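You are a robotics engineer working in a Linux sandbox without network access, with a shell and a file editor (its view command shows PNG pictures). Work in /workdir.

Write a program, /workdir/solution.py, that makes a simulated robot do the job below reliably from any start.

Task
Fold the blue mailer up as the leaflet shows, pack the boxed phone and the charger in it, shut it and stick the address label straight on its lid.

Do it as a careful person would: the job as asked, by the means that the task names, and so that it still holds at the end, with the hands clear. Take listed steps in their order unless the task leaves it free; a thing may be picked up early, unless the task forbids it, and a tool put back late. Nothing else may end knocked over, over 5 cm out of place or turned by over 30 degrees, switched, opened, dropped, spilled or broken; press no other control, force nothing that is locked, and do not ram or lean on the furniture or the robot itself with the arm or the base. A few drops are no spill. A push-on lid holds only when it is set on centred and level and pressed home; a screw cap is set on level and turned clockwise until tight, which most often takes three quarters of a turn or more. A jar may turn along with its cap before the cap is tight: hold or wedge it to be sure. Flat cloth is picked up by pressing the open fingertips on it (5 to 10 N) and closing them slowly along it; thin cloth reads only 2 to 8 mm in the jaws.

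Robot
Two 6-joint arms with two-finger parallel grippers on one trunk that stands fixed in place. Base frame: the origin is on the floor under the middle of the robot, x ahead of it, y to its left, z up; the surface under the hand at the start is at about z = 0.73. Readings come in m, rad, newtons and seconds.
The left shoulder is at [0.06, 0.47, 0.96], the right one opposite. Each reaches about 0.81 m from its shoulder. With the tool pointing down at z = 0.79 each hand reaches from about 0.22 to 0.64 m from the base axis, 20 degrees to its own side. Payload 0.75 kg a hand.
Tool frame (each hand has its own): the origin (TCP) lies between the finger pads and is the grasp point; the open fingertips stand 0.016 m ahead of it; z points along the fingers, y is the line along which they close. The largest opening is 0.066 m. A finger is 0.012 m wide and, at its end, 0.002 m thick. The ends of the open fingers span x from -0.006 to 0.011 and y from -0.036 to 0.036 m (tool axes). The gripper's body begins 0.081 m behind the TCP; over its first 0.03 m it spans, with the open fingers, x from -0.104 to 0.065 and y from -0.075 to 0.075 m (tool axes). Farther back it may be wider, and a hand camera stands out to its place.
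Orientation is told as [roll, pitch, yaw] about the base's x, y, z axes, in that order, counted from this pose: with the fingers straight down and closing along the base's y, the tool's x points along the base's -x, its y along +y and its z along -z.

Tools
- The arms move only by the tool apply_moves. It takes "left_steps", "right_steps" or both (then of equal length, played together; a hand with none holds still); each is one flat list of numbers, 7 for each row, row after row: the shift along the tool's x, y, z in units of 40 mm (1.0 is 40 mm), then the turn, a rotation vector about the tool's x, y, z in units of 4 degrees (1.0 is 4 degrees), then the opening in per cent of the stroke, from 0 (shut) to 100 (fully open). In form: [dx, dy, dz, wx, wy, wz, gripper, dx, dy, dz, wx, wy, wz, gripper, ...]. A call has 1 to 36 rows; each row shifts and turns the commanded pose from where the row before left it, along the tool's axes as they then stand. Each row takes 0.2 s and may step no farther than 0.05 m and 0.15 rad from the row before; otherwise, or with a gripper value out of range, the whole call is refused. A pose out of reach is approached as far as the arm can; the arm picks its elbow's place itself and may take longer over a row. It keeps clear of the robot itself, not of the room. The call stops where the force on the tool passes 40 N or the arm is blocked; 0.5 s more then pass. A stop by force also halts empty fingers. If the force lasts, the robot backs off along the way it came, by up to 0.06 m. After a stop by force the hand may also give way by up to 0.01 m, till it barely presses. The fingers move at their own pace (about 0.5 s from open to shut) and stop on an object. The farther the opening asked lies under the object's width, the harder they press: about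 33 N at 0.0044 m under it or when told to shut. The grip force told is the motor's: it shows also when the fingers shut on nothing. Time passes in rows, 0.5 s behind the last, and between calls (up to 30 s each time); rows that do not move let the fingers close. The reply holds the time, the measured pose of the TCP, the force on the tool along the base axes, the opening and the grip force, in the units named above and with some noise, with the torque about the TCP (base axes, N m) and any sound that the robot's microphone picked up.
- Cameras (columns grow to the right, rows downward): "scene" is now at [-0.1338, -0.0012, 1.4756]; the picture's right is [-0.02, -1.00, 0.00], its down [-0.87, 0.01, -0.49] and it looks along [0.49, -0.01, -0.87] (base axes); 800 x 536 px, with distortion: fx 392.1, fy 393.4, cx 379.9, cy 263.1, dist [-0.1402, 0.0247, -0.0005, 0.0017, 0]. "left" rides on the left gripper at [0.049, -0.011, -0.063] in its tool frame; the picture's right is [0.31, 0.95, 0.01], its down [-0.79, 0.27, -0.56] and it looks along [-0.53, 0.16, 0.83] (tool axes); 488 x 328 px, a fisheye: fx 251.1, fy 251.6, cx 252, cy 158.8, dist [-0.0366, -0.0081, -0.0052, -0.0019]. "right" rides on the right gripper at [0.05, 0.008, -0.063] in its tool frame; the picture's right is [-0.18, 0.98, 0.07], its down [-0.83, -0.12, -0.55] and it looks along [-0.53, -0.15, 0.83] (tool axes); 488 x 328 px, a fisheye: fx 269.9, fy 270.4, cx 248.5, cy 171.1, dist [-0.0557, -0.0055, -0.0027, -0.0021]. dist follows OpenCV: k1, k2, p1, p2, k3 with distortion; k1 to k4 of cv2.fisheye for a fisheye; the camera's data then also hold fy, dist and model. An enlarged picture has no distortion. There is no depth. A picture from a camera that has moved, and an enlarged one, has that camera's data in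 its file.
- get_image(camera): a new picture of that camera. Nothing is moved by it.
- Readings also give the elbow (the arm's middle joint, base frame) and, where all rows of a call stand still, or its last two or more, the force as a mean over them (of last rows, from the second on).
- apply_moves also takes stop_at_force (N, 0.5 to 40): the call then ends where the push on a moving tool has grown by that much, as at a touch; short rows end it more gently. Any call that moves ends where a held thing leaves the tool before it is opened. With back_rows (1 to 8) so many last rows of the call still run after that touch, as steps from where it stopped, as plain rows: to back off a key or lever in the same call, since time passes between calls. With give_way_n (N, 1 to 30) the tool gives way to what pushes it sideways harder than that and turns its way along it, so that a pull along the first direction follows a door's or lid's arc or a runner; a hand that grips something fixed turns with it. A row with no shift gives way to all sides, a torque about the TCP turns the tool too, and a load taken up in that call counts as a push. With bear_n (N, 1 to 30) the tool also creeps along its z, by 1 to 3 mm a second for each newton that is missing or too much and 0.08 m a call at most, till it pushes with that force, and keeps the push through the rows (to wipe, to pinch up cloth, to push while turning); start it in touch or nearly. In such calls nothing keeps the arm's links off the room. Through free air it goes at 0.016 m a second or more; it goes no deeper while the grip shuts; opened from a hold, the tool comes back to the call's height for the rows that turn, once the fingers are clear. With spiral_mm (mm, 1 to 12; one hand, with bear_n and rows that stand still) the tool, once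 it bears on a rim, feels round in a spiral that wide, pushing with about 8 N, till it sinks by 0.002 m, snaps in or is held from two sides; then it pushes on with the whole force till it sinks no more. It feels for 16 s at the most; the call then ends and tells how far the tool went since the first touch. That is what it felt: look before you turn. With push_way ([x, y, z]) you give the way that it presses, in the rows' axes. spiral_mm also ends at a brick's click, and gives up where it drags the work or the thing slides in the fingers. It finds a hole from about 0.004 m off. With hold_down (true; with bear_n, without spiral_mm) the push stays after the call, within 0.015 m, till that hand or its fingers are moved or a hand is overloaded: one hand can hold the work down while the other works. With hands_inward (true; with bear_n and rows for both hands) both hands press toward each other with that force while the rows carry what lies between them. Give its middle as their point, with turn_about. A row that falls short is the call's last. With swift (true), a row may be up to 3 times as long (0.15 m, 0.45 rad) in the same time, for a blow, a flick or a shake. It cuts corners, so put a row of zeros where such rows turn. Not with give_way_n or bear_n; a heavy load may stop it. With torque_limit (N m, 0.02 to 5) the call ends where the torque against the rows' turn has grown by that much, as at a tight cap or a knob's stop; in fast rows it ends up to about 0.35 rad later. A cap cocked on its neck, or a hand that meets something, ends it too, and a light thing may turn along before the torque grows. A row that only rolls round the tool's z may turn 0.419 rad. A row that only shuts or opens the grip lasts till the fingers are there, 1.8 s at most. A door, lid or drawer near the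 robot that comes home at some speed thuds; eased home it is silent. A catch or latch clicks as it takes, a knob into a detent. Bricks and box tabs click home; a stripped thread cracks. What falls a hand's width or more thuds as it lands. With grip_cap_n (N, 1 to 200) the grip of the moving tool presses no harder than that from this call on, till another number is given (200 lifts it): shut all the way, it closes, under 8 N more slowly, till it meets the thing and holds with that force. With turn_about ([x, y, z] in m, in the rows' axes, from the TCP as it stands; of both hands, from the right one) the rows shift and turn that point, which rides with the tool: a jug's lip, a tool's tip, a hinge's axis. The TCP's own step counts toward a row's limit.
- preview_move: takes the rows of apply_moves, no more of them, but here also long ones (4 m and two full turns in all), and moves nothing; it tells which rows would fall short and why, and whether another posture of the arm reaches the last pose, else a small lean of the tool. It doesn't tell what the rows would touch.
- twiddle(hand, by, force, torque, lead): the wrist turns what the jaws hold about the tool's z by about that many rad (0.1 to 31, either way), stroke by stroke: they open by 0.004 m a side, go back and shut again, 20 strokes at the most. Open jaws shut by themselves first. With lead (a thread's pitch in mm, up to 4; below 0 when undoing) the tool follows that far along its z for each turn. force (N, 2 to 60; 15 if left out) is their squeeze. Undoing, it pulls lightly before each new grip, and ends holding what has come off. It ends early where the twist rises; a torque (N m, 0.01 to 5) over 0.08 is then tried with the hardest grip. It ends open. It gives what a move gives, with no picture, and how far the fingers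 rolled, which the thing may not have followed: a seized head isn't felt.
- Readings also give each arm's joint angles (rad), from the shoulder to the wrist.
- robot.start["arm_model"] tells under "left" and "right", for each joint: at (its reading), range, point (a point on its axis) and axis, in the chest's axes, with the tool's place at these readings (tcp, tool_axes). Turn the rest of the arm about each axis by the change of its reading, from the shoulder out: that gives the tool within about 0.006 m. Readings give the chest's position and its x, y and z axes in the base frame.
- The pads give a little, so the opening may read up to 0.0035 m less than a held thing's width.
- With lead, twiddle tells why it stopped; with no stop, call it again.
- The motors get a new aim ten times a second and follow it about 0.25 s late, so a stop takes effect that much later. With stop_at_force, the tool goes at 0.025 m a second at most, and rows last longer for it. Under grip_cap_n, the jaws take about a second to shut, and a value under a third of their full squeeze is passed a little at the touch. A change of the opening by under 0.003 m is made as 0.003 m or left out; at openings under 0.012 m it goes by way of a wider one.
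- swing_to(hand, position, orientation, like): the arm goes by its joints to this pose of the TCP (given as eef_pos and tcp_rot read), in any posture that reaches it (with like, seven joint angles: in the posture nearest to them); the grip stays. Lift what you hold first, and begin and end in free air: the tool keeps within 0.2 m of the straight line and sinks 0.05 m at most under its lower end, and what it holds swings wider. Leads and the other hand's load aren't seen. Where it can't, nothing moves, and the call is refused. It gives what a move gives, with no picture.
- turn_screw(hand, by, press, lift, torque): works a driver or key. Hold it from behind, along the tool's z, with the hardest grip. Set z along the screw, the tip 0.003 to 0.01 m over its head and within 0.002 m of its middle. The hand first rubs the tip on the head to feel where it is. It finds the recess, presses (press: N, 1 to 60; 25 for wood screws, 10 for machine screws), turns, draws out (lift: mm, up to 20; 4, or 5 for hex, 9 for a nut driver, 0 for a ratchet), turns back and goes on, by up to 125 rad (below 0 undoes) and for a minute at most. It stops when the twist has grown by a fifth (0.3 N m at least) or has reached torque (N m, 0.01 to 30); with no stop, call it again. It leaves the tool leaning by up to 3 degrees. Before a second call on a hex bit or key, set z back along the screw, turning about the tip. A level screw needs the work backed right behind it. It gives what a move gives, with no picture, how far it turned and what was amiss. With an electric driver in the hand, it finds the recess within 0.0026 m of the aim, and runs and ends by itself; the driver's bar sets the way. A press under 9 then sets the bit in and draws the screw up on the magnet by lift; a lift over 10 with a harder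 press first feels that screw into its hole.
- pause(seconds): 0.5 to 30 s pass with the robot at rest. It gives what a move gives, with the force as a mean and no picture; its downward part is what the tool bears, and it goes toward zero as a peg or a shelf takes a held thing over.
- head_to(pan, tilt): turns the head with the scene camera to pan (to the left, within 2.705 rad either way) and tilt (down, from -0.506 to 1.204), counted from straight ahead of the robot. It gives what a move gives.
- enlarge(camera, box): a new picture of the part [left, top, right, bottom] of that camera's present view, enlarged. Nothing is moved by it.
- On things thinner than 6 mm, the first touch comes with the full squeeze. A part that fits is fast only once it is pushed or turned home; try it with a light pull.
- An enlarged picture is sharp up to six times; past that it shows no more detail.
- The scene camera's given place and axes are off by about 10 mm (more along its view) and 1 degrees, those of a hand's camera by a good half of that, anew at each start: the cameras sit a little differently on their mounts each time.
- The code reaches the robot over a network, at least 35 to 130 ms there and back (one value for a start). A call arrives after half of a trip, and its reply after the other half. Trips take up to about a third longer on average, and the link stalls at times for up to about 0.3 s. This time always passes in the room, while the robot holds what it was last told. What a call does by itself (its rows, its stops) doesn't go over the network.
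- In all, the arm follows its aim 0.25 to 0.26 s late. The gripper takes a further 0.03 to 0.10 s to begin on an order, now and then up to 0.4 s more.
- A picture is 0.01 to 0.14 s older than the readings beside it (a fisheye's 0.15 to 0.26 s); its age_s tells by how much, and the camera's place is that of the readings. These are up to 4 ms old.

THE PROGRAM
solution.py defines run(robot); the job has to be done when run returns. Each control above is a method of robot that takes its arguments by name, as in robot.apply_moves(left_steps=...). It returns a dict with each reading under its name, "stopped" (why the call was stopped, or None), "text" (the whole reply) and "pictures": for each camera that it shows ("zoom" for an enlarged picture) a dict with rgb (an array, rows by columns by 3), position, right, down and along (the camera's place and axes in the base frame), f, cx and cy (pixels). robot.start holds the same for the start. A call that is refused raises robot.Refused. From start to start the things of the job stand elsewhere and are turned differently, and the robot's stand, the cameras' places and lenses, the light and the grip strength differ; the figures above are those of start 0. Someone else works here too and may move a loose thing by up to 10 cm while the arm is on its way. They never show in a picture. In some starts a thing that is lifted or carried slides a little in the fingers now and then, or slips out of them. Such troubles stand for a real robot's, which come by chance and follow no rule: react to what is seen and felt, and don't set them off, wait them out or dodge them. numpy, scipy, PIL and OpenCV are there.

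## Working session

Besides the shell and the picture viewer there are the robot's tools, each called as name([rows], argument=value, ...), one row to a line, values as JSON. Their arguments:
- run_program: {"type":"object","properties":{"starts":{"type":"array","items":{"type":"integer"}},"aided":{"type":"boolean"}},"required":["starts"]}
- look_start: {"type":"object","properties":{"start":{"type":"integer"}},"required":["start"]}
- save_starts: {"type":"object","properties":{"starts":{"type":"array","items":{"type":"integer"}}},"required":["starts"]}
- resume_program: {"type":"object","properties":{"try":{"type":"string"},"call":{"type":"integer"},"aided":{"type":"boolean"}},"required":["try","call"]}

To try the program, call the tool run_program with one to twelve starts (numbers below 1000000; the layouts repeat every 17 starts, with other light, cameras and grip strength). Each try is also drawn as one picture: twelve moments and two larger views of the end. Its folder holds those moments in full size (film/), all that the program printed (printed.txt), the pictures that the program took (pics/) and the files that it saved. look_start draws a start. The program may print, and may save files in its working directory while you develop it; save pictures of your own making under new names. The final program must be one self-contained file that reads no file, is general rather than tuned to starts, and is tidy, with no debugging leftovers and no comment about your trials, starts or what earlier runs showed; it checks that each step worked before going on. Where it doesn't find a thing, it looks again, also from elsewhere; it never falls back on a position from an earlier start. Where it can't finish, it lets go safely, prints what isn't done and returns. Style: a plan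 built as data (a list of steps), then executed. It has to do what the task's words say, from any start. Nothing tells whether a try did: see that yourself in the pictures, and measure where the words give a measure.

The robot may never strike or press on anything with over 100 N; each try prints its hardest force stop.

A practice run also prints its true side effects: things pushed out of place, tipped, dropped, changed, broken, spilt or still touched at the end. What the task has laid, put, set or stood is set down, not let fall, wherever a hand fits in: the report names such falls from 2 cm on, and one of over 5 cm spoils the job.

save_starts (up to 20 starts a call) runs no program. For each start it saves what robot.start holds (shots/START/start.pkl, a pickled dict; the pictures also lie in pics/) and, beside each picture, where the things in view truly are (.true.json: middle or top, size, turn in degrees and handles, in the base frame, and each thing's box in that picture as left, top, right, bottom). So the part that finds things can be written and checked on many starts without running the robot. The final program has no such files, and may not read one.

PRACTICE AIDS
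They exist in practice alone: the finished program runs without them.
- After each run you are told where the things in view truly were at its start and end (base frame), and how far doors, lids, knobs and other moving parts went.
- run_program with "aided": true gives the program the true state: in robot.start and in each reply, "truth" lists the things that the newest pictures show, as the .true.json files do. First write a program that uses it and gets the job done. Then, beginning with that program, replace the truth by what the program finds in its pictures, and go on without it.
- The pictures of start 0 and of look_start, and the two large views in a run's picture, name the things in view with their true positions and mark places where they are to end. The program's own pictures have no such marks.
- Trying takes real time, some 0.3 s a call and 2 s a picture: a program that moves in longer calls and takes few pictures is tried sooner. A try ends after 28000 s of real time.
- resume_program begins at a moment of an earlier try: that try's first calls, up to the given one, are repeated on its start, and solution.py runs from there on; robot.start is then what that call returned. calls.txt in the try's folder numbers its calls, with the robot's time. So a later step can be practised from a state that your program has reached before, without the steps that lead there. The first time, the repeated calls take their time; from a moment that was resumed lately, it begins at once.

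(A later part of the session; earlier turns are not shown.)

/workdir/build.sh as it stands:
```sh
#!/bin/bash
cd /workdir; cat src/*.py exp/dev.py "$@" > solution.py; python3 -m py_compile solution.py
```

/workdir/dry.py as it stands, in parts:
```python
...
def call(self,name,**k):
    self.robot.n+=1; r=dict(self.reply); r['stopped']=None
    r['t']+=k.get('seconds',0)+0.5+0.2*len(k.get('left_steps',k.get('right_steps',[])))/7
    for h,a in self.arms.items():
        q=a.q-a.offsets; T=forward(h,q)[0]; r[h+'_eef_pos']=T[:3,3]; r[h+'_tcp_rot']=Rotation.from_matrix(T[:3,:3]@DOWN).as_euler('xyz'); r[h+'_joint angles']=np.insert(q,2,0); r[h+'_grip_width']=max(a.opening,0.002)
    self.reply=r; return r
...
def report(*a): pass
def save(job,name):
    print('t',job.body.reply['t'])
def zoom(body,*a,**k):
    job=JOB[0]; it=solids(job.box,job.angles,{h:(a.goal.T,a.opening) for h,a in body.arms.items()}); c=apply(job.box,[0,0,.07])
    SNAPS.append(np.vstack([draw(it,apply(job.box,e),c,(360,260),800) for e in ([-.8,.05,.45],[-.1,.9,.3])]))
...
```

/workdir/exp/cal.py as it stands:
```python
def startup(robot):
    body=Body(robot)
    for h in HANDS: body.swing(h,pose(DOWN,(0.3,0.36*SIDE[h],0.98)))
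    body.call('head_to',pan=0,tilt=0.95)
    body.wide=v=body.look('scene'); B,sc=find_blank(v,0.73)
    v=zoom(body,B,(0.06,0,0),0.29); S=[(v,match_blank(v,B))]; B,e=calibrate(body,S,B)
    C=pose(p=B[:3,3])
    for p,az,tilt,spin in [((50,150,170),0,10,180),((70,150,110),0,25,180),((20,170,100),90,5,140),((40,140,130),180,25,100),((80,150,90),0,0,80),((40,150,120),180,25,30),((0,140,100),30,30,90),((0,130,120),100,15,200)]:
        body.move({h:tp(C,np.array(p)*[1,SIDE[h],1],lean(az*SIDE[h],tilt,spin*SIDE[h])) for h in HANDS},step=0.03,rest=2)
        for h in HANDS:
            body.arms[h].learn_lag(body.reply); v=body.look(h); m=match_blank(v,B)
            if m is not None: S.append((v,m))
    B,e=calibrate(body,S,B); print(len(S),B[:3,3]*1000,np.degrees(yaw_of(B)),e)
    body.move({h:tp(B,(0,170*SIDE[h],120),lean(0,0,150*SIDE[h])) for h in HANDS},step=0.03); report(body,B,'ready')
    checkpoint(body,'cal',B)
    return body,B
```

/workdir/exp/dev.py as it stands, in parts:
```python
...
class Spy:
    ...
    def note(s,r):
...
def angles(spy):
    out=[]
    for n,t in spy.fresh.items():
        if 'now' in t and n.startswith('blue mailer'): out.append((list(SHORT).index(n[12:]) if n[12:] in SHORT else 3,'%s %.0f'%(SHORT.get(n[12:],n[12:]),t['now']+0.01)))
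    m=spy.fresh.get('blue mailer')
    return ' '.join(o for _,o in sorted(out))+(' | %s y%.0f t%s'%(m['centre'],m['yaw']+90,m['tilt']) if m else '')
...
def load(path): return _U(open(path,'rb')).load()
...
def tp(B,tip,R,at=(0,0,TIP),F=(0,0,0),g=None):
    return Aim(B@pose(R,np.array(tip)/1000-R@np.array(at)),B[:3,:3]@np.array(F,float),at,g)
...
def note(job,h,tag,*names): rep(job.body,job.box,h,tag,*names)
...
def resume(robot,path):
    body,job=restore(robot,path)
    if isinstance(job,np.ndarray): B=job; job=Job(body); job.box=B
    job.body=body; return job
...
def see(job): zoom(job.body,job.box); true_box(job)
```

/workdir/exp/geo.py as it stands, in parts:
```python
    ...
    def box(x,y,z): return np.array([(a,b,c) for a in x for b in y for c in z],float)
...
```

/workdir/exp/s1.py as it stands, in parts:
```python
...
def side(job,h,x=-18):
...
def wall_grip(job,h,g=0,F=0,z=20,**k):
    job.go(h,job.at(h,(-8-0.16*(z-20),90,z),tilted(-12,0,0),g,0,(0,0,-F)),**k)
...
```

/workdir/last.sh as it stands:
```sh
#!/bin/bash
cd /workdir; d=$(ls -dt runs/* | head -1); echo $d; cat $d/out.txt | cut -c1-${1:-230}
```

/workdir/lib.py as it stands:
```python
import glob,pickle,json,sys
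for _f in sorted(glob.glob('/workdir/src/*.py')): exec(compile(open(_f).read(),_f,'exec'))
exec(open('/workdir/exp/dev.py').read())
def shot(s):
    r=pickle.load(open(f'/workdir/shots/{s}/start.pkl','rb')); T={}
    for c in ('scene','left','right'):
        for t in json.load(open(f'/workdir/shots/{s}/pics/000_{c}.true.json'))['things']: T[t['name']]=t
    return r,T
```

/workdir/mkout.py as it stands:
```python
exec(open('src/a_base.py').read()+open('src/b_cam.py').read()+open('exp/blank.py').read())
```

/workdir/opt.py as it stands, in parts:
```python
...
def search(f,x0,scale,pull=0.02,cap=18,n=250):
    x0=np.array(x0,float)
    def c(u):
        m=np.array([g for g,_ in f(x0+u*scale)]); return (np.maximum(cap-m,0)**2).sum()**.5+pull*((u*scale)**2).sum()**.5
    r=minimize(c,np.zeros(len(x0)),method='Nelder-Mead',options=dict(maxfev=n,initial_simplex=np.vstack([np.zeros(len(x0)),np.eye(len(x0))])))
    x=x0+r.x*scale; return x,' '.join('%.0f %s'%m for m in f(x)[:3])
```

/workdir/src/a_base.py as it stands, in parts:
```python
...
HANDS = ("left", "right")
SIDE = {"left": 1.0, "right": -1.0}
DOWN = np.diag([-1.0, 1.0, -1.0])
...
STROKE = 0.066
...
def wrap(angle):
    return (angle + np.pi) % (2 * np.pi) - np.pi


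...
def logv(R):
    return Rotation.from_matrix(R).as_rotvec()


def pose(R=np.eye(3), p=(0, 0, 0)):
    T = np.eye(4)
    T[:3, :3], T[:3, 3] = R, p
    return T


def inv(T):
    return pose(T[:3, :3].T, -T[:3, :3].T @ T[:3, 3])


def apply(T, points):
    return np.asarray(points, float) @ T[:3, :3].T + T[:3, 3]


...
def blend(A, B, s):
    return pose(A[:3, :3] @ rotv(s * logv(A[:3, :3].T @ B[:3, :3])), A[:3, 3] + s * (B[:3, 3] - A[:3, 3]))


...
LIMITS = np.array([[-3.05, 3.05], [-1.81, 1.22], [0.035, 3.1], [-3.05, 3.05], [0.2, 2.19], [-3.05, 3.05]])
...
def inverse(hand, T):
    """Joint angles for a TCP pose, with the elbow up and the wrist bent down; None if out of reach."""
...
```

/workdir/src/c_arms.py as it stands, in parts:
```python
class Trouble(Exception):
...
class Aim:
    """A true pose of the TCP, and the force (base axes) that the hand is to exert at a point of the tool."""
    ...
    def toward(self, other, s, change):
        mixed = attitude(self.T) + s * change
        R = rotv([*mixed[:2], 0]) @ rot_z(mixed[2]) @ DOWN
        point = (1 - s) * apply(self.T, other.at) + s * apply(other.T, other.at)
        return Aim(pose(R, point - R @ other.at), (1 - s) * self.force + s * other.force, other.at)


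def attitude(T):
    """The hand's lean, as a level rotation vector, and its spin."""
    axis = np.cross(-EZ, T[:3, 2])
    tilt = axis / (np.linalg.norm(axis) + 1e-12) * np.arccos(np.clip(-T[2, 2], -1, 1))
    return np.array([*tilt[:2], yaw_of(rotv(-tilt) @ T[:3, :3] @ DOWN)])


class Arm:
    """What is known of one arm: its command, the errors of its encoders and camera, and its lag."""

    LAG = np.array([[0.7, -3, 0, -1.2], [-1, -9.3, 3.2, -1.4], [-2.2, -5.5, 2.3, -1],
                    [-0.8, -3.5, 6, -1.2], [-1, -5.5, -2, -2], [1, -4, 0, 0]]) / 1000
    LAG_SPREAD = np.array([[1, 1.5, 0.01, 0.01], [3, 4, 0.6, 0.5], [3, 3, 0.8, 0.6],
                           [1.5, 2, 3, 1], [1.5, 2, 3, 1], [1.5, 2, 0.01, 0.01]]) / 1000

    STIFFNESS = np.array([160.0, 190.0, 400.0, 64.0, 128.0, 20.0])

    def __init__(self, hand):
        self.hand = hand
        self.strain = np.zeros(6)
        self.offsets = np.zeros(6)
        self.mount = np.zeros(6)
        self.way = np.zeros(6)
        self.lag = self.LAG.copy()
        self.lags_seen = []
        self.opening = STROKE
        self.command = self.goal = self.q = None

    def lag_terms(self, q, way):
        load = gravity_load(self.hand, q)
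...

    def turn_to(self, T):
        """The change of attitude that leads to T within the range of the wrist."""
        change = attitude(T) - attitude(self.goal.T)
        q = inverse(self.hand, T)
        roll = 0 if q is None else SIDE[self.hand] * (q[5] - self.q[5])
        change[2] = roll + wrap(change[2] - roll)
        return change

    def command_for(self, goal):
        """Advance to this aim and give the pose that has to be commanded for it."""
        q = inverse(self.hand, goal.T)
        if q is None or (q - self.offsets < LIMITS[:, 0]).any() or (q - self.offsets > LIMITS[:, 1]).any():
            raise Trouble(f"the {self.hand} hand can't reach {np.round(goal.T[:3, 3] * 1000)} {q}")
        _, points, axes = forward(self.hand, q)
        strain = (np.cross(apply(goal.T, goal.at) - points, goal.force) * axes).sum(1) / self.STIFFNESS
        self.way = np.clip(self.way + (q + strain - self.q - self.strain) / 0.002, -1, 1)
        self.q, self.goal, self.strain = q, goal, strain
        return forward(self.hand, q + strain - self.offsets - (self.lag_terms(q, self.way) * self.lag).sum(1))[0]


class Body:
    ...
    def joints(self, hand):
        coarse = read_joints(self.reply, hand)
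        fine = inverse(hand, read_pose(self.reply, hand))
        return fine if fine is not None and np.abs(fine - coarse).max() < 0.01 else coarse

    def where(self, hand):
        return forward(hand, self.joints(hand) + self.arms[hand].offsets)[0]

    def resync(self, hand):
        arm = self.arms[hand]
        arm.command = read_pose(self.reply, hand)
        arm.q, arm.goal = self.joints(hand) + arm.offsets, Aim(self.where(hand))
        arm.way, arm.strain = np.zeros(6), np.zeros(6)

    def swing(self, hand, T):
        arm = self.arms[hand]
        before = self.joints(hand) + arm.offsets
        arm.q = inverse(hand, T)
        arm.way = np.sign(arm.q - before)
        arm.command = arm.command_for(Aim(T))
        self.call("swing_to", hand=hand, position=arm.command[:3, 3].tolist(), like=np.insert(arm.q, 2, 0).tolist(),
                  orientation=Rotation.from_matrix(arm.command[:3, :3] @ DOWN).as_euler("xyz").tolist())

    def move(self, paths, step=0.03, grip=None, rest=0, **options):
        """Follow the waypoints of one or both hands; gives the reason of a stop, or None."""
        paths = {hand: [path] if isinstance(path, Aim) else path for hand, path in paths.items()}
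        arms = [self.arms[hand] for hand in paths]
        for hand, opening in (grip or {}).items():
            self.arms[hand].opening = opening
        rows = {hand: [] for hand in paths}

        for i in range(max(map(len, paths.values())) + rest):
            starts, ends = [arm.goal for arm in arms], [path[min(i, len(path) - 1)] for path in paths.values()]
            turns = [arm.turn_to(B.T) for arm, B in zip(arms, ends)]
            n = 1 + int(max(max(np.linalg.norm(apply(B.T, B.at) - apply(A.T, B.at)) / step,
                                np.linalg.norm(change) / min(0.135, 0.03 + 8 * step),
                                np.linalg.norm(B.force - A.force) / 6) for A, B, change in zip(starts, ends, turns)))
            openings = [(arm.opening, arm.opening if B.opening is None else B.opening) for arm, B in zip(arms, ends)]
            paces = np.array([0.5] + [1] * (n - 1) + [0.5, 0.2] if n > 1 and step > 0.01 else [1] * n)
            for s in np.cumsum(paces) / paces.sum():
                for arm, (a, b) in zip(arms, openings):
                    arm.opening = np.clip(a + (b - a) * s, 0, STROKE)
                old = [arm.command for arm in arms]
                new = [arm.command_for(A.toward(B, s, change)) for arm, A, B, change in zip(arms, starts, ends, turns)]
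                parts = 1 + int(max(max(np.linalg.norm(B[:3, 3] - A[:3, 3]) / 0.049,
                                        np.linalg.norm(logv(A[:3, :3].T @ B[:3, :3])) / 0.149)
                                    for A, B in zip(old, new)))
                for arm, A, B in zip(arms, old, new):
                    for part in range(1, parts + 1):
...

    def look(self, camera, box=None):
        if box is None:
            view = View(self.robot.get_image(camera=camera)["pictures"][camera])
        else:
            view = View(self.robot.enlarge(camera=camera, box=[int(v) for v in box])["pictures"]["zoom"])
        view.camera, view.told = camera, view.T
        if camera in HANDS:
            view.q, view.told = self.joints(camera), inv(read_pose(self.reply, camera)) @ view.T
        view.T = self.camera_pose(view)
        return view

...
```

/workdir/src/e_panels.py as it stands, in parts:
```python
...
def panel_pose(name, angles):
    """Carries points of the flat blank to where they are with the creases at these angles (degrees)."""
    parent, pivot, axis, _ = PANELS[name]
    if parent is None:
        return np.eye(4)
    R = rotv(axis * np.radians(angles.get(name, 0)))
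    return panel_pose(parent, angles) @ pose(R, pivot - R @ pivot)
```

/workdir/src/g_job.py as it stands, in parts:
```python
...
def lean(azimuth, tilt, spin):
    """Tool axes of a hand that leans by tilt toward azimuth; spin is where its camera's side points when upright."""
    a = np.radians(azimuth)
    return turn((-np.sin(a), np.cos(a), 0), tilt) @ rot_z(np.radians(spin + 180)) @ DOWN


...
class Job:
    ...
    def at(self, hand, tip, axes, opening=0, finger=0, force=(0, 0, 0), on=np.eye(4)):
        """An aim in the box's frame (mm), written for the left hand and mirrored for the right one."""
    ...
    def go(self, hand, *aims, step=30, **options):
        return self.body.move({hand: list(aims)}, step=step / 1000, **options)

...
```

View /workdir/pics/m.png

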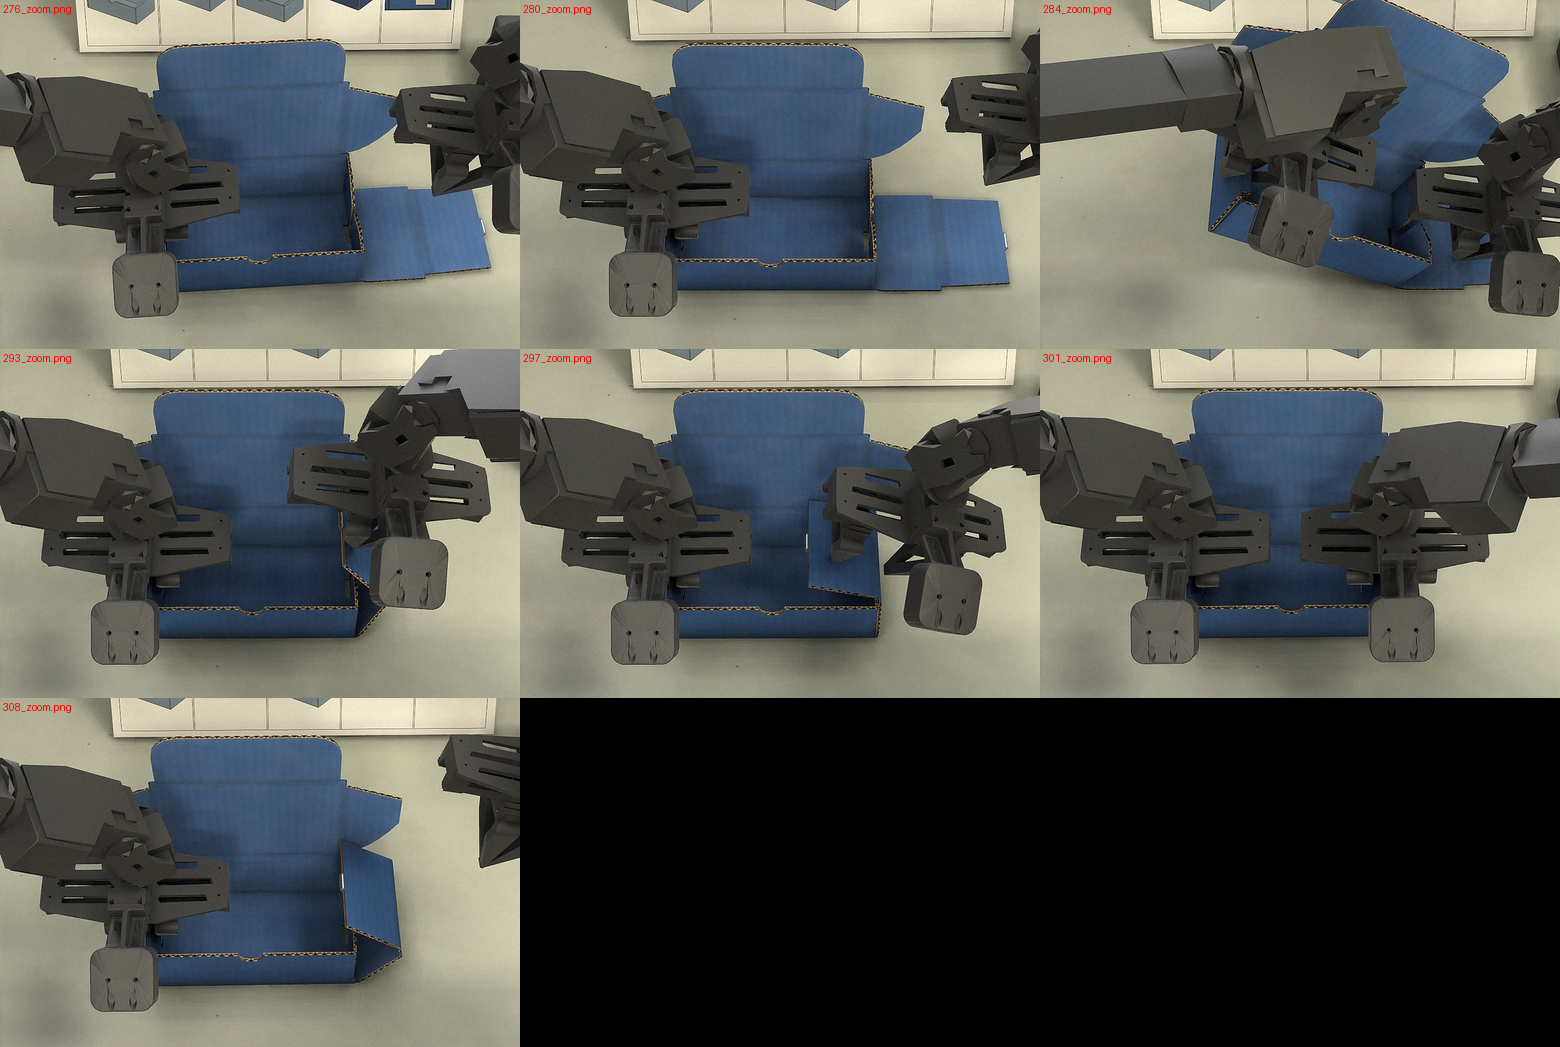

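```bash
cd /workdir; cat runs/038_start8/out.txt | cut -c1-200; cat > exp/e26.py <<'EOF'
def main(robot):
    job=resume(robot,'040_start8/ck_sides.pkl'); body=job.body; o,h=HANDS
    r=robot.preview_move(right_steps=[0,0,-0.2,0,0,0,50]); print({k:v for k,v in r.items() if k!='pictures'})
    r=robot.preview_move(right_steps=[0,0,-20,0,0,0,50]); print({k:v for k,v in r.items() if k!='pictures'})
    arm=body.arms[h]
    def probe(tag):
        for p in ((-20,200,100),(-20,190,130)):
            job.go(h,job.at(h,p,lean(80,15,0)),rest=1); note(job,h,tag)
    probe('before')
    T=arm.goal.T; body.swing(h,T); note(job,h,'swung'); print(body.reply['text'])
    probe('after')
    for i in range(3):
        R=lean(80,5,0)
        job.go(h,job.at(h,(-60+40*i,220,12),R)); c0=arm.command
        s=job.go(h,job.at(h,(-60+40*i,220,-25),R),step=3,stop_at_force=(6,12,20)[i]); print(body.reply['text'][:900])
        W=body.where(h); arm.way=np.zeros(6); C=arm.command_for(Aim(W)); print('model sag',(C[:3,3]-arm.command[:3,3])*1000)
        body.call('pause',seconds=1); note(job,h,'stopped')
        probe('stop%d'%i)
        body.swing(h,T); probe('reset')
EOF
./build.sh exp/s1.py exp/e26.py
```

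```text
#186 on [-19 217   3] e[-0.6  4.   0.5] F[-4 10  2] q5 0.4 g0.0 6/0/0/?/?/90 [0.372, 0.004, 0.728] y5 t0
#187 (16, 38, 18) [-18 193  52] e[ 0.3 -1.4  3.6] F[ 0  4 -2] q5 0.5 g0.0 11/22/19/?/?/90 [0.373, 0.003, 0.728] y5 t0
#188 (32, 50, 18) [-18 159  79] e[ 0.2 -1.5  3.6] F[ 0  2 -2] q5 0.6 g0.0 24/38/21/79/?/90 [0.373, 0.003, 0.728] y5 t0
#189 (72, 48, 18) [-19  85  98] e[-1.1 -3.4  2.7] F[-2  6  1] q5 0.7 g0.0 63/50/19/84/89/90 [0.373, 0.003, 0.728] y5 t0
#191 45 [-18  64  96] e[-2.1  0.1  0.7] F[-4  6  1] q5 0.8 g0.0 77/48/17/87/?/90 [0.373, 0.003, 0.728] y5 t0
#192 65 [-18  53  83] e[-3.4 -0.   0.3] F[ 0 -1  3] q5 0.4 g59.0 87/50/17/89/89/90 [0.373, 0.003, 0.728] y5 t0
#193 75 [-18  50  75] e[-3.7 -0.  -0.1] F[-3  4  3] q5 0.4 g49.7 90/55/18/90/90/90 [0.373, 0.003, 0.728] y5 t0
#195 90 [-17  48  61] e[-4.   0.6 -3.1] F[-3  5  3] q5 0.5 g50.0 90/76/18/90/90/90 [0.373, 0.003, 0.728] y5 t0
#196 120 [-15  50  41] e[-3.3 -0.8 -1.3] F[-3  5  4] q5 0.7 g44.6 90/92/30/90/90/90 [0.373, 0.003, 0.728] y5 t0
#197 160 [-11  69  26] e[-2.1 -2.8  2.6] F[ 0 -3  5] q5 0.8 g22.3 90/94/66/90/90/90 [0.373, 0.003, 0.728] y5 t0
#199 175 [-11  76  27] e[-2.9 -5.4  5.3] F[ 2 -8 -3] q5 0.8 g17.6 89/85/80/89/89/90 [0.374, 0.003, 0.729] y4 t0
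#200 light [-10  84  26] e[-2.2 -6.2  6.4] F[  2 -11  -3] q5 0.7 g17.6 89/84/82/90/85/3 [0.374, 0.003, 0.728] y4 t0
CHECKPOINT rolled call 200 t 465.6
#201 slide [-9 83 19] e[-2.6 -6.5  7.1] F[-1 -5 17] q5 0.7 g18.7 89/83/84/90/85/? [0.374, 0.003, 0.728] y4 t0
#202 hard [-9 88 18] e[-2.3 -2.4  6.1] F[-4  0 11] q5 0.7 g8.3 90/71/109/90/85/? [0.374, 0.003, 0.728] y4 t0
#204 open [-6 90 19] e[ 1.2 -0.5  5.2] F[ 1 -1 -3] q5 0.7 g24.5 90/70/109/90/85/3 [0.375, 0.003, 0.728] y4 t0
#208 side  L tip[-9.8 90.2 21.9] e[0.2 0.2 2.3] F[ 0 -4 13] R tip[  2.5 -88.5   2. ] e[-1.4  1.7 -3.1] F[2 2 8] FW 85 BW 90 LID 3 Lfe 90 Lbe 90 Low 90 Lwt 70 Liw 110 Lwg 2 Rfe 90 Rbe 90 Row 0 Rwt 0 Ri
CHECKPOINT side call 208 t 476.3
```

resume_program(try="040_start8", call=256, aided=true)

```text
start 8: the program ran to its end; ended at 599 s after 31 calls; force stops 0; side effects: post box left side is still touched; post box left inner is still touched; picture: runs/041_start8/film.png
truly, at the start (base frame, m): blue mailer middle [0.338, 0.002, 0.728], turned -83.0 degrees; boxed phone middle [0.522, 0.42, 0.735], turned -39.0 degrees; blue mailer inside top [0.342, 0.002, 0.73], turned -83.0 degrees; charger middle [0.52, 0.267, 0.736], turned -76.0 degrees; address label middle [0.505, -0.302, 0.802], turned -90.0 degrees; blue mailer left inner wall middle [0.315, 0.188, 0.728], turned to -0.0 degrees (shut 90.0, open 0.0); blue mailer left wall top middle [0.319, 0.156, 0.728], turned to -0.0 degrees (shut 90.0, open 0.0); blue mailer left outer wall middle [0.323, 0.124, 0.728], turned to -0.0 degrees (shut 90.0, open 0.0); blue mailer left back ear middle [0.403, 0.123, 0.728], turned to 0.0 degrees (shut 90.0, open 0.0); blue mailer left lid wing middle [0.484, 0.124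, 0.728], turned to 0.0 degrees (shut 90.0, open 0.0); blue mailer left front ear middle [0.245, 0.103, 0.728], turned to -0.0 degrees (shut 90.0, open 0.0); blue mailer back wall middle [0.418, 0.012, 0.728], turned to -0.0 degrees (shut 90.0, open 0.0); blue mailer right front ear middle [0.273, -0.12, 0.728], turned to -0.0 degrees (shut 90.0, open 0.0); blue mailer front wall middle [0.258, -0.008, 0.728], turned to 0.0 degrees (shut 90.0, open 0.0); blue mailer right outer wall middle [0.353, -0.12, 0.728], turned to -0.0 degrees (shut 90.0, open 0.0); blue mailer lid middle [0.497, 0.021, 0.728], turned to -0.0 degrees (shut 90.0, open 0.0)
truly, at the end (base frame, m): blue mailer middle [0.361, 0.039, 0.728], turned -89.0 degrees; boxed phone middle [0.522, 0.42, 0.735], turned -39.0 degrees; blue mailer inside top [0.365, 0.039, 0.73], turned -89.0 degrees; charger middle [0.52, 0.267, 0.736], turned -76.0 degrees; address label middle [0.505, -0.302, 0.802], turned -90.0 degrees; blue mailer left inner wall middle [0.36, 0.126, 0.761], turned to 108.6 degrees (shut 90.0, open 0.0); blue mailer left outer wall middle [0.359, 0.133, 0.758], turned to 89.9 degrees (shut 90.0, open 0.0); blue mailer left front ear middle [0.328, 0.129, 0.758], turned to 89.5 degrees (shut 90.0, open 0.0); blue mailer left wall top middle [0.36, 0.129, 0.789], turned to 71.6 degrees (shut 90.0, open 0.0); blue mailer left back ear middle [0.389, 0.13, 0.757], turned to 89.5 degrees (shut 90.0, open 0.0); blue mailer left lid wing middle [0.411, 0.144, 0.838], turned to 1.6 degrees (shut 90.0, open 0.0); blue mailer front wall middle [0.307, 0.038, 0.758], turned to 84.8 degrees (shut 90.0, open 0.0); blue mailer back wall middle [0.413, 0.04, 0.758], turned to 88.6 degrees (shut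 90.0, open 0.0); blue mailer right wall top middle [0.363, -0.09, 0.778], turned to 52.4 degrees (shut 90.0, open 0.0); blue mailer right inner wall middle [0.363, -0.066, 0.797], turned to 43.0 degrees (shut 90.0, open 0.0); blue mailer right lid wing middle [0.415, -0.063, 0.838], turned to 0.3 degrees (shut 90.0, open 0.0)
truly, parts that move: blue mailer left inner wall turns from 90 (shut) to 0 (open) degrees: -0 at the start, -0 to 109.6 on the way, 108.6 at the end; blue mailer left wall top turns from 90 (shut) to 0 (open) degrees: -0 at the start, -0 to 72.9 on the way, 71.6 at the end; blue mailer left outer wall turns from 90 (shut) to 0 (open) degrees: -0 at the start, -0 to 90.4 on the way, 89.9 at the end; blue mailer left back ear turns from 90 (shut) to 0 (open) degrees: 0 at the start, 0 to 89.9 on the way, 89.5 at the end; blue mailer left lid wing turns from 90 (shut) to 0 (open) degrees: 0 at the start, 0 to 1.6 on the way, 1.6 at the end; blue mailer left front ear turns from 90 (shut) to 0 (open) degrees: -0 at the start, -0 to 90 on the way, 89.5 at the end; blue mailer back wall turns from 90 (shut) to 0 (open) degrees: -0 at the start, -0 to 89.9 on the way, 88.6 at the end; blue mailer right front ear turns from 90 (shut) to 0 (open) degrees: -0 at the start, -0 to 90.7 on the way, 88.3 at the end
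```

```bash
cd /workdir; ./last.sh 700 | grep -v '^left_\|^chest\|^head\|elbow\|moment\|grip_'
```

```text
runs/041_start8
   TEXT 257 every row is in reach
{'stopped': None, 'text': 'every row is in reach', 'every row is in reach': '', 'truth': [{'name': 'blue mailer', 'centre': [0.361, 0.039, 0.728], 'size': [0.186, 0.103, 0.003], 'yaw': -89.0, 'tilt': 0, 'foot_top_z': [0.727, 0.73]}, {'name': 'boxed phone', 'centre': [0.522, 0.42, 0.735], 'size': [0.132, 0.056, 0.017], 'yaw': -39.0, 'tilt': 0, 'foot_top_z': [0.727, 0.744]}, {'name': 'blue mailer inside', 'top': [0.365, 0.039, 0.73], 'size': [0.142, 0.076], 'yaw': -89.0}, {'name': 'address label', 'centre': [0.505, -0.302, 0.802], 'size': [0.056, 0.076, 0.0], 'yaw': -90.0, 'tilt': 0, 'foot_top_z': [0.802, 0.803]}, {'name': 'blue mailer left inner wall', 'centre': [0.36, 0.126, 0.761], 'handles
   TEXT 258 right hand would fall short: row 1 (row 1: joint 5 at its end (1 is at the shoulder); short by 0.407 m and 0.0 rad; no clear posture reaches the last pose from here)
{'stopped': None, 'text': 'right hand would fall short: row 1 (row 1: joint 5 at its end (1 is at the shoulder); short by 0.407 m and 0.0 rad; no clear posture reaches the last pose from here)', 'right hand would fall short': 'row 1 (row 1: joint 5 at its end (1 is at the shoulder); short by 0.407 m and 0.0 rad; no clear posture reaches the last pose from here)', 'truth': [{'name': 'blue mailer', 'centre': [0.361, 0.039, 0.728], 'size': [0.186, 0.103, 0.003], 'yaw': -89.0, 'tilt': 0, 'foot_top_z': [0.727, 0.73]}, {'name': 'boxed phone', 'centre': [0.522, 0.42, 0.735], 'size': [0.132, 0.056, 0.017], 'yaw': -39.0, 'tilt': 0, 'foot_top_z': [0.727, 0.744]}, {'name': 'blue mailer inside', 'top': 
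#259 before [ -18 -196  109] e[1.9 3.8 9.3] F[1 1 2] q5 0.8 g0.0  [0.361, 0.039, 0.728] y1 t0
#260 before [ -18 -188  141] e[ 2.3  1.8 11.4] F[ 0 -1 -4] q5 0.9 g0.0  [0.361, 0.039, 0.728] y1 t0
#261 swung [ -22 -191  131] e[ 0.4 -0.6  0.6] F[1 0 1] q5 0.9 g0.0  [0.361, 0.039, 0.728] y1 t0
t: 556.2
right_eef_pos: [0.3437, -0.1561, 0.8714]
right_tcp_rot: [-0.243, -0.014, -3.107]
right_force: [1.3, 0.2, 1.2]
right_joint angles: [0.747, 0.286, 0.0, 1.868, 0.255, 0.853, -2.583]
#262 after [ -21 -200  101] e[-0.6  0.4  1.1] F[1 0 2] q5 0.8 g0.0  [0.361, 0.039, 0.728] y1 t0
#263 after [ -19 -191  130] e[ 0.8 -1.  -0.1] F[ 0  0 -3] q5 0.9 g0.0  [0.361, 0.039, 0.728] y1 t0
   STOP 265 stopped in row 7 (right hand): the force on the tool changed by as much as was asked; the commanded pose now lies on the row's line, as far along as the tool go
t: 563.3
right_eef_pos: [0.3028, -0.1829, 0.7417]
right_tcp_rot: [-0.079, 0.007, -3.098]
right_force: [-0.9, -2.9, 8.2]
right_joint angles: [0.843, 0.515, 0.0, 2.047, 0.101, 0.52, -2.429]
right joints allow a turn about the tool's z of: [5.411, -0.524]
stopped in row 7 (right hand): the force on the tool changed by as much as was asked; the command
model sag [3.7 4.  8.3]
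#266 stopped [ -62 -221   -1] e[0. 0. 0.] F[-2 -3  9] q5 0.5 g0.0  [0.361, 0.039, 0.728] y1 t0
#267 stop0 [ -19 -198  106] e[1.1 2.4 5.7] F[ 0  0 -3] q5 0.8 g0.0  [0.361, 0.039, 0.728] y1 t0
#268 stop0 [ -19 -188  137] e[1.3 1.6 7.1] F[ 0 -1 -3] q5 0.9 g0.0  [0.361, 0.039, 0.728] y1 t0
#270 reset [ -21 -200  101] e[-0.6  0.   0.8] F[0 1 2] q5 0.8 g0.0  [0.361, 0.039, 0.728] y1 t0
#271 reset [ -21 -189  131] e[-0.5  0.8  0.9] F[ 1  0 -3] q5 0.9 g0.0  [0.361, 0.039, 0.728] y1 t0
   STOP 273 stopped in row 7 (right hand): the force on the tool changed by as much as was asked; the commanded pose now lies on the row's line, as far along as the tool go
t: 576.2
right_eef_pos: [0.3418, -0.1829, 0.7416]
right_tcp_rot: [-0.075, 0.004, -3.103]
right_force: [0.4, -0.6, 7.8]
right_joint angles: [0.768, 0.567, 0.0, 1.93, 0.096, 0.593, -2.492]
right joints allow a turn about the tool's z of: [5.585, -0.524]
stopped in row 7 (right hand): the force on the tool changed by as much as was asked; the comman
model sag [4.3 4.1 9.6]
#274 stopped [ -23 -222   -1] e[-0.1  0.  -0. ] F[2 1 8] q5 0.6 g0.0  [0.361, 0.039, 0.728] y1 t0
#275 stop1 [ -21 -199  106] e[-0.8  1.2  5.9] F[ 1  1 -4] q5 0.8 g0.0  [0.361, 0.039, 0.728] y1 t0
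#276 stop1 [ -20 -189  136] e[-0.2  1.3  5.8] F[ 0  0 -3] q5 0.9 g0.0  [0.361, 0.039, 0.728] y1 t0
#278 reset [ -20 -199  101] e[-0.3  0.8  1. ] F[1 2 2] q5 0.8 g0.0  [0.361, 0.039, 0.728] y1 t0
#279 reset [ -20 -190  129] e[-0.2 -0.3 -0.8] F[ 0  1 -4] q5 0.9 g0.0  [0.361, 0.039, 0.728] y1 t0
   STOP 281 stopped in row 9 (right hand): the force on the tool changed by as much as was asked; the commanded pose now lies on the row's line, as far along as the tool go
t: 589.6
right_eef_pos: [0.3847, -0.1816, 0.7419]
right_tcp_rot: [-0.077, 0.014, -3.102]
right_force: [-0.3, -1.3, 2.7]
right_joint angles: [0.703, 0.632, 0.0, 1.792, 0.082, 0.66, -2.543]
right joints allow a turn about the tool's z of: [5.585, -0.524]
stopped in row 9 (right hand): the force on the tool changed by as much as was asked; the commanded 
model sag [ 5.   4.1 11.3]
#282 stopped [  20 -221   -1] e[0. 0. 0.] F[0 0 2] q5 0.7 g0.0  [0.361, 0.039, 0.728] y1 t0
#283 stop2 [ -19 -198  105] e[1.2 2.4 5.1] F[ 3  3 -2] q5 0.8 g0.0  [0.361, 0.039, 0.728] y1 t0
#284 stop2 [ -19 -188  136] e[1.3 2.2 6.3] F[ 0 -1 -4] q5 0.9 g0.0  [0.361, 0.039, 0.728] y1 t0
#286 reset [ -20 -199  100] e[ 0.2  0.7 -0.2] F[1 1 1] q5 0.8 g0.0  [0.361, 0.039, 0.728] y1 t0
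#287 reset [ -20 -190  129] e[ 0.3 -0.5 -0.7] F[ 0 -1 -3] q5 0.9 g0.0  [0.361, 0.039, 0.728] y1 t0
```

```bash
cd /workdir; python3 - <<'EOF'
s=open('src/c_arms.py').read()
a=s.index("    def resync(self, hand):"); b=s.index("    def look(self, camera")
new='''    def resync(self, hand):
        """Take up a hand's state after a stop; its command is known only roughly until its next swing."""
        arm = self.arms[hand]
        arm.q, arm.way, arm.strain = self.joints(hand) + arm.offsets, np.zeros(6), np.zeros(6)
        arm.command, arm.adrift = arm.command_for(Aim(self.where(hand))), True

    def swing(self, hand, T):
        arm = self.arms[hand]
        arm.q = self.joints(hand) + arm.offsets
        arm.command, arm.adrift = arm.command_for(Aim(T)), False
        self.call("swing_to", hand=hand, position=arm.command[:3, 3].tolist(), like=np.insert(arm.q, 2, 0).tolist(),
                  orientation=Rotation.from_matrix(arm.command[:3, :3] @ DOWN).as_euler("xyz").tolist())

    def waypoints(self, paths, step, rest):
        """The aims of all moving hands for each row."""
        starts = [Aim(a.goal.T, a.goal.force, opening=a.opening) for a in map(self.arms.get, paths)]
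        for i in range(max(map(len, paths.values())) + rest):
            ends = [path[min(i, len(path) - 1)] for path in paths.values()]
            turns = [turn_between(hand, A.T, B.T) for hand, A, B in zip(paths, starts, ends)]
            n = 1 + int(max(max(np.linalg.norm(apply(B.T, B.at) - apply(A.T, B.at)) / step,
                                np.linalg.norm(change) / min(0.135, 0.03 + 8 * step),
                                np.linalg.norm(B.force - A.force) / 6) for A, B, change in zip(starts, ends, turns)))
            paces = np.array([0.5] + [1] * (n - 1) + [0.5, 0.2] if n > 1 and step > 0.01 else [1] * n)
            for s in np.cumsum(paces) / paces.sum():
                aims = [A.toward(B, s, change) for A, B, change in zip(starts, ends, turns)]
                yield aims
            starts = aims

    def move(self, paths, step=0.03, grip=None, rest=0, carrying=False, **options):
        """Follow the aims of one or both hands."""
        arms = [self.arms[hand] for hand in paths]
        for hand, opening in (grip or {}).items():
            self.arms[hand].opening = opening
        todo = list(self.waypoints(paths, step, rest))
        for aims in todo:
            for hand, aim in zip(paths, aims):
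                if not self.arms[hand].reaches(aim.T):
                    raise Trouble(f"the {hand} hand can't reach {np.round(aim.T[:3, 3], 3)} {inverse(hand, aim.T)}")
        while todo:
            rows, counts = {arm.hand + "_steps": [] for arm in arms}, []
            for count, aims in enumerate(todo, 1):
                old = [arm.command for arm in arms]
                new = [arm.command_for(aim) for arm, aim in zip(arms, aims)]
                parts = 1 + int(max(max(np.linalg.norm(B[:3, 3] - A[:3, 3]) / 0.049,
                                        np.linalg.norm(logv(A[:3, :3].T @ B[:3, :3])) / 0.149)
                                    for A, B in zip(old, new)))
                for arm, aim, A, B in zip(arms, aims, old, new):
                    arm.opening = np.clip(aim.opening, 0, STROKE)
                    for part in range(1, parts + 1):
                        D = inv(arm.command) @ blend(A, B, part / parts)
                        arm.command = blend(A, B, part / parts)
                        rows[arm.hand + "_steps"] += [*D[:3, 3] / 0.04, *np.degrees(logv(D[:3, :3])) / 4,
                                                      100 * arm.opening / STROKE]
                counts += [count] * parts
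                if len(counts) > 33:
                    break
            stopped = self.call("apply_moves", **rows, **options)["stopped"]
            if stopped:
                for hand in paths:
                    self.resync(hand)
                if carrying or "held thing left" not in stopped:
                    raise Trouble(stopped.split(";")[0])
                row = re.search(r"row (\\d+)", stopped)
                counts = counts[:int(row[1])] if row else counts
            todo = todo[counts[-1]:]

'''
s=s[:a]+new+s[b:]
a=s.index("    def turn_to(self, T):"); b=s.index("    def command_for(")
s=s[:a]+'''    def reaches(self, T):
        q = inverse(self.hand, T)
        return q is not None and ((LIMITS[:, 0] < q - self.offsets) & (q - self.offsets < LIMITS[:, 1])).all()

'''+s[b:]
s=s.replace('''        if q is None or (q - self.offsets < LIMITS[:, 0]).any() or (q - self.offsets > LIMITS[:, 1]).any():
            raise Trouble(f"the {self.hand} hand can't reach {np.round(goal.T[:3, 3] * 1000)} {q}")
''','')
s=s.replace('''class Arm:
''','''def turn_between(hand, A, B):
    """The change of attitude that leads from pose A to pose B within the range of the wrist."""
    change = attitude(B) - attitude(A)
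    a, b = inverse(hand, A), inverse(hand, B)
    roll = 0 if a is None or b is None else SIDE[hand] * (b[5] - a[5])
    change[2] = roll + wrap(change[2] - roll)
    return change


class Arm:
''').replace("        self.command = self.goal = self.q = None\n","        self.command = self.goal = self.q = None\n        self.adrift = True\n")
open('src/c_arms.py','w').write(s)
s=open('src/a_base.py').read(); open('src/a_base.py','w').write("import re\n\n"+s)
s=open('exp/cal.py').read()
s=s.replace("{h:tp(C,np.array(p)*[1,SIDE[h],1],lean(az*SIDE[h],tilt,spin*SIDE[h])) for","{h:[tp(C,np.array(p)*[1,SIDE[h],1],lean(az*SIDE[h],tilt,spin*SIDE[h]))] for").replace("{h:tp(B,(0,170*SIDE[h],120),lean(0,0,150*SIDE[h])) for","{h:[tp(B,(0,170*SIDE[h],120),lean(0,0,150*SIDE[h]))] for")
open('exp/cal.py','w').write(s)
EOF
cat >> exp/s1.py <<'EOF'
def flap_at(job,h,lid,flap=0,g=0,off=0,F=(0,0,0),d=33):
    A=job.at(h,(209.5+d,56+off,1.5),lean(90,90,0),g,on=panel_pose('flap',{'back':90,'lid':lid,'flap':flap})); A.force=job.box[:3,:3]@np.array(F,float); return A
EOF
cat > exp/e25.py <<'EOF'
def main(robot):
    job=resume(robot,'040_start8/ck_creased.pkl'); body=job.body; o,h=HANDS; N=('Row','Rwt','Riw','BW','FW'); job.touch=['outer','ear','inner','top']
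    report(body,job.box,'0')
    side(job,h); job.touch+=['ear']; report(body,job.box,'1')
    wall_grip(job,h,24,0,20,step=3); wall_grip(job,h,24,3,11,step=3); note(job,h,'low',*N)
    wall_grip(job,h,0,0,12,step=3,rest=4); note(job,h,'hard',*N)
    wall_grip(job,h,24,0,12,rest=2); note(job,h,'open',*N); wall_grip(job,h,24,0,80)
    job.go(h,job.at(h,(-10,150,150),lean(80,15,0),40)); body.swing(h,body.arms[h].goal.T); see(job)
    report(body,job.box,'side'); save(job,'sides')
    N=('LID','TF','BW'); job.touch=['flap']
    job.go(h,job.at(h,(50,160,190),lean(60,45,-10),40),flap_at(job,h,0,0,40,50),flap_at(job,h,0,0,40),step=20)
    job.go(h,flap_at(job,h,0),rest=3); note(job,h,'pinch',*N); zoom(body,job.box)
    for a in (-20,-40,-60,-32):
        job.angles['lid']=a; job.go(h,flap_at(job,h,a),step=12); note(job,h,a,*N)
    job.touch=['outer','ear','inner','top']
    wall_grip(job,o,0,0,20); wall_grip(job,o,24,0,20,rest=2); wall_grip(job,o,24,0,80); job.go(o,job.at(o,(-60,250,150),lean(80,15,90),66)); see(job)
    report(body,job.box,'back'); save(job,'back')
EOF
python3 dry.py exp/s1.py exp/e25.py | awk '!s[$1$2$3]++'; ./build.sh exp/s1.py exp/e25.py
python3 - <<'EOF'
import json,glob,numpy as np
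for s in range(17):
    T={}
    for f in glob.glob(f'/workdir/shots/{s}/pics/*.true.json'):
        d=json.load(open(f)); d=d if isinstance(d,list) else d.get('things',d)
        for t in d: T[t['name']]=t
    o=f'{s:2d}'
    for n in ('blue mailer','boxed phone','charger','address label'):
        t=T.get(n)
        if t: c=t['centre']; o+=f" | {c[0]:.3f} {c[1]:.3f} y{t['yaw']:.0f}"+(f" r{np.hypot(c[0]-.06,abs(c[1])-.47):.2f} {[round(1000*v) for v in t['size']]}" if n!='blue mailer' else '')
    print(o)
EOF
```

```text
 0 | 0.317 -0.063 y-87 | 0.469 0.300 y-59 r0.44 [132, 56, 17] | 0.259 0.244 y174 r0.30 [58, 41, 16] | 0.404 -0.347 y-83 r0.37 [56, 76, 0]
 1 | 0.324 -0.037 y-94 | 0.395 0.352 y-53 r0.36 [132, 56, 17] | 0.270 0.309 y-124 r0.26 [57, 41, 18] | 0.507 -0.308 y-49 r0.48 [56, 76, 0]
 2 | 0.351 -0.075 y-105 | 0.492 0.336 y-8 r0.45 [132, 56, 17] | 0.286 0.322 y-132 r0.27 [59, 42, 18] | 0.458 -0.342 y-114 r0.42 [56, 76, 0]
 3 | 0.335 0.025 y-100 | 0.576 0.292 y131 r0.55 [132, 56, 17] | 0.388 0.339 y124 r0.35 [56, 40, 18] | 0.278 -0.305 y-94 r0.27 [56, 76, 0]
 4 | 0.355 -0.042 y-88 | 0.532 0.398 y56 r0.48 [132, 56, 17] | 0.443 0.217 y-104 r0.46 [54, 39, 18] | 0.490 -0.326 y-93 r0.45 [56, 76, 0]
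 5 | 0.294 0.073 y-123 | 0.418 0.439 y-101 r0.36 [132, 56, 17] | 0.267 0.320 y128 r0.26 [60, 43, 17] | 0.428 -0.215 y-114 r0.45 [56, 76, 0]
 6 | 0.334 -0.061 y-82 | 0.450 0.225 y155 r0.46 [132, 56, 17] | 0.332 0.326 y97 r0.31 [59, 42, 17] | 0.450 -0.358 y-115 r0.41 [56, 76, 0]
 7 | 0.326 -0.028 y-94 | 0.386 0.406 y-134 r0.33 [132, 56, 17] | 0.543 0.123 y65 r0.59 [56, 40, 17] | 0.442 -0.308 y-83 r0.41 [56, 76, 0]
 8 | 0.338 0.002 y-83 | 0.522 0.420 y-39 r0.46 [132, 56, 17] | 0.520 0.267 y-76 r0.50 [54, 39, 18] | 0.505 -0.302 y-90 r0.48 [56, 76, 0]
 9 | 0.308 0.054 y-89 | 0.594 0.256 y140 r0.58 [132, 56, 17] | 0.467 0.295 y-113 r0.44 [54, 38, 17] | 0.512 -0.209 y-77 r0.52 [56, 76, 0]
10 | 0.269 0.019 y-97 | 0.466 0.292 y-149 r0.44 [132, 56, 17] | 0.249 0.375 y146 r0.21 [57, 41, 18] | 0.399 -0.221 y-109 r0.42 [56, 76, 0]
11 | 0.313 0.065 y-102 | 0.544 0.259 y43 r0.53 [132, 56, 17] | 0.281 0.327 y111 r0.26 [53, 38, 17] | 0.354 -0.286 y-66 r0.35 [56, 76, 0]
12 | 0.347 -0.018 y-93 | 0.420 0.395 y99 r0.37 [132, 56, 17] | 0.282 0.345 y-142 r0.25 [60, 43, 17] | 0.474 -0.288 y-95 r0.45 [56, 76, 0]
13 | 0.332 -0.087 y-96 | 0.537 0.073 y178 r0.62 [132, 56, 17] | 0.268 0.262 y-77 r0.29 [54, 38, 17] | 0.458 -0.444 y-106 r0.40 [56, 76, 0]
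14 | 0.358 0.063 y-126 | 0.635 0.186 y-1 r0.64 [132, 56, 17] | 0.524 0.381 y104 r0.47 [59, 42, 16] | 0.478 -0.389 y-79 r0.43 [56, 76, 0]
15 | 0.374 -0.041 y-78 | 0.520 0.188 y-27 r0.54 [132, 56, 17] | 0.252 0.354 y-23 r0.22 [55, 40, 18] | 0.468 -0.375 y-114 r0.42 [56, 76, 0]
16 | 0.358 -0.077 y-79 | 0.452 0.228 y-19 r0.46 [132, 56, 17] | 0.345 0.270 y-2 r0.35 [57, 41, 17] | 0.513 -0.297 y-102 r0.48 [56, 76, 0]Traceback (most recent call last):
  File "/workdir/dry.py", line 76, in <module>
    try: main(Dry())
         ~~~~^^^^^^^
  File "exp/e25.py", line 4, in main
    side(job,h); job.touch+=['ear']; report(body,job.box,'1')
    ~~~~^^^^^^^
  File "exp/s1.py", line 39, in side
    job.go(h,job.at(h,(x,228,50),R),job.at(h,(x,224,8),R)); job.go(h,job.at(h,(x,222,3),R),job.at(h,(x,213,3),R,force=(0,-3,0)),step=4); note(job,h,'on',*N)
    ~~~~~~^^^^^^^^^^^^^^^^^^^^^^^^^^^^^^^^^^^^^^^^^^^^^^^^
  File "/workdir/src/g_job.py", line 45, in go
    return self.body.move({hand: list(aims)}, step=step / 1000, **options)
           ~~~~~~~~~~~~~~^^^^^^^^^^^^^^^^^^^^^^^^^^^^^^^^^^^^^^^^^^^^^^^^^
  File "/workdir/dry.py", line 48, in mv
    ROWS.clear(); r=_mv(self,paths,*a,**k); best={}
                    ~~~^^^^^^^^^^^^^^^^^^^
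  File "/workdir/src/c_arms.py", line 168, in move
    arm.opening = np.clip(aim.opening, 0, STROKE)
                  ~~~~~~~^^^^^^^^^^^^^^^^^^^^^^^^
    return _wrapfunc(a, 'clip', a_min, a_max, out=out, **kwargs)
    return _wrapit(obj, method, *args, **kwds)
    result = getattr(arr, method)(*args, **kwds)
    return um.clip(a, min, max, out=out, **kwargs)
           ~~~~~~~^^^^^^^^^^^^^^^^^^^^^^^^^^^^^^^^
TypeError: '>=' not supported between instances of 'NoneType' and 'int'
```

```bash
cd /workdir; python3 - <<'EOF'
s=open('src/c_arms.py').read()
s=s.replace('''        return Aim(pose(R, point - R @ other.at), (1 - s) * self.force + s * other.force, other.at)''','''        opening = self.opening if other.opening is None else (1 - s) * self.opening + s * other.opening
        return Aim(pose(R, point - R @ other.at), (1 - s) * self.force + s * other.force, other.at, opening)''')
open('src/c_arms.py','w').write(s)
EOF
python3 dry.py exp/s1.py exp/e25.py | awk '!s[$1$2$3]++'; ./build.sh exp/s1.py exp/e25.py
```

```text
  side:50 r body 8(rcam/flap)
  wall_grip:53 r body 6(rcam/right wing)
t 550.9000000000001
TROUBLE the right hand can't reach [ 0.4 -0.1  0.9] [ 0.5  0.5  1.5  0.8  1.3 -3.1] [('main', 11), ('go', 45)]
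```

```bash
cd /workdir; sed -i 's/job.go(h,job.at(h,(50,160,190),lean(60,45,-10),40),/job.go(h,job.at(h,(-10,200,170),lean(80,15,120),40),job.at(h,(30,170,190),lean(70,45,260),40),/' exp/e25.py; python3 dry.py exp/s1.py exp/e25.py | awk '!s[$1$2$3]++'; ./build.sh exp/s1.py exp/e25.py
```

```text
  side:50 r body 8(rcam/flap)
  wall_grip:53 r body 6(rcam/right wing)
t 550.9000000000001
  main:14 r feed 4(rmotor)
t 578.2
```

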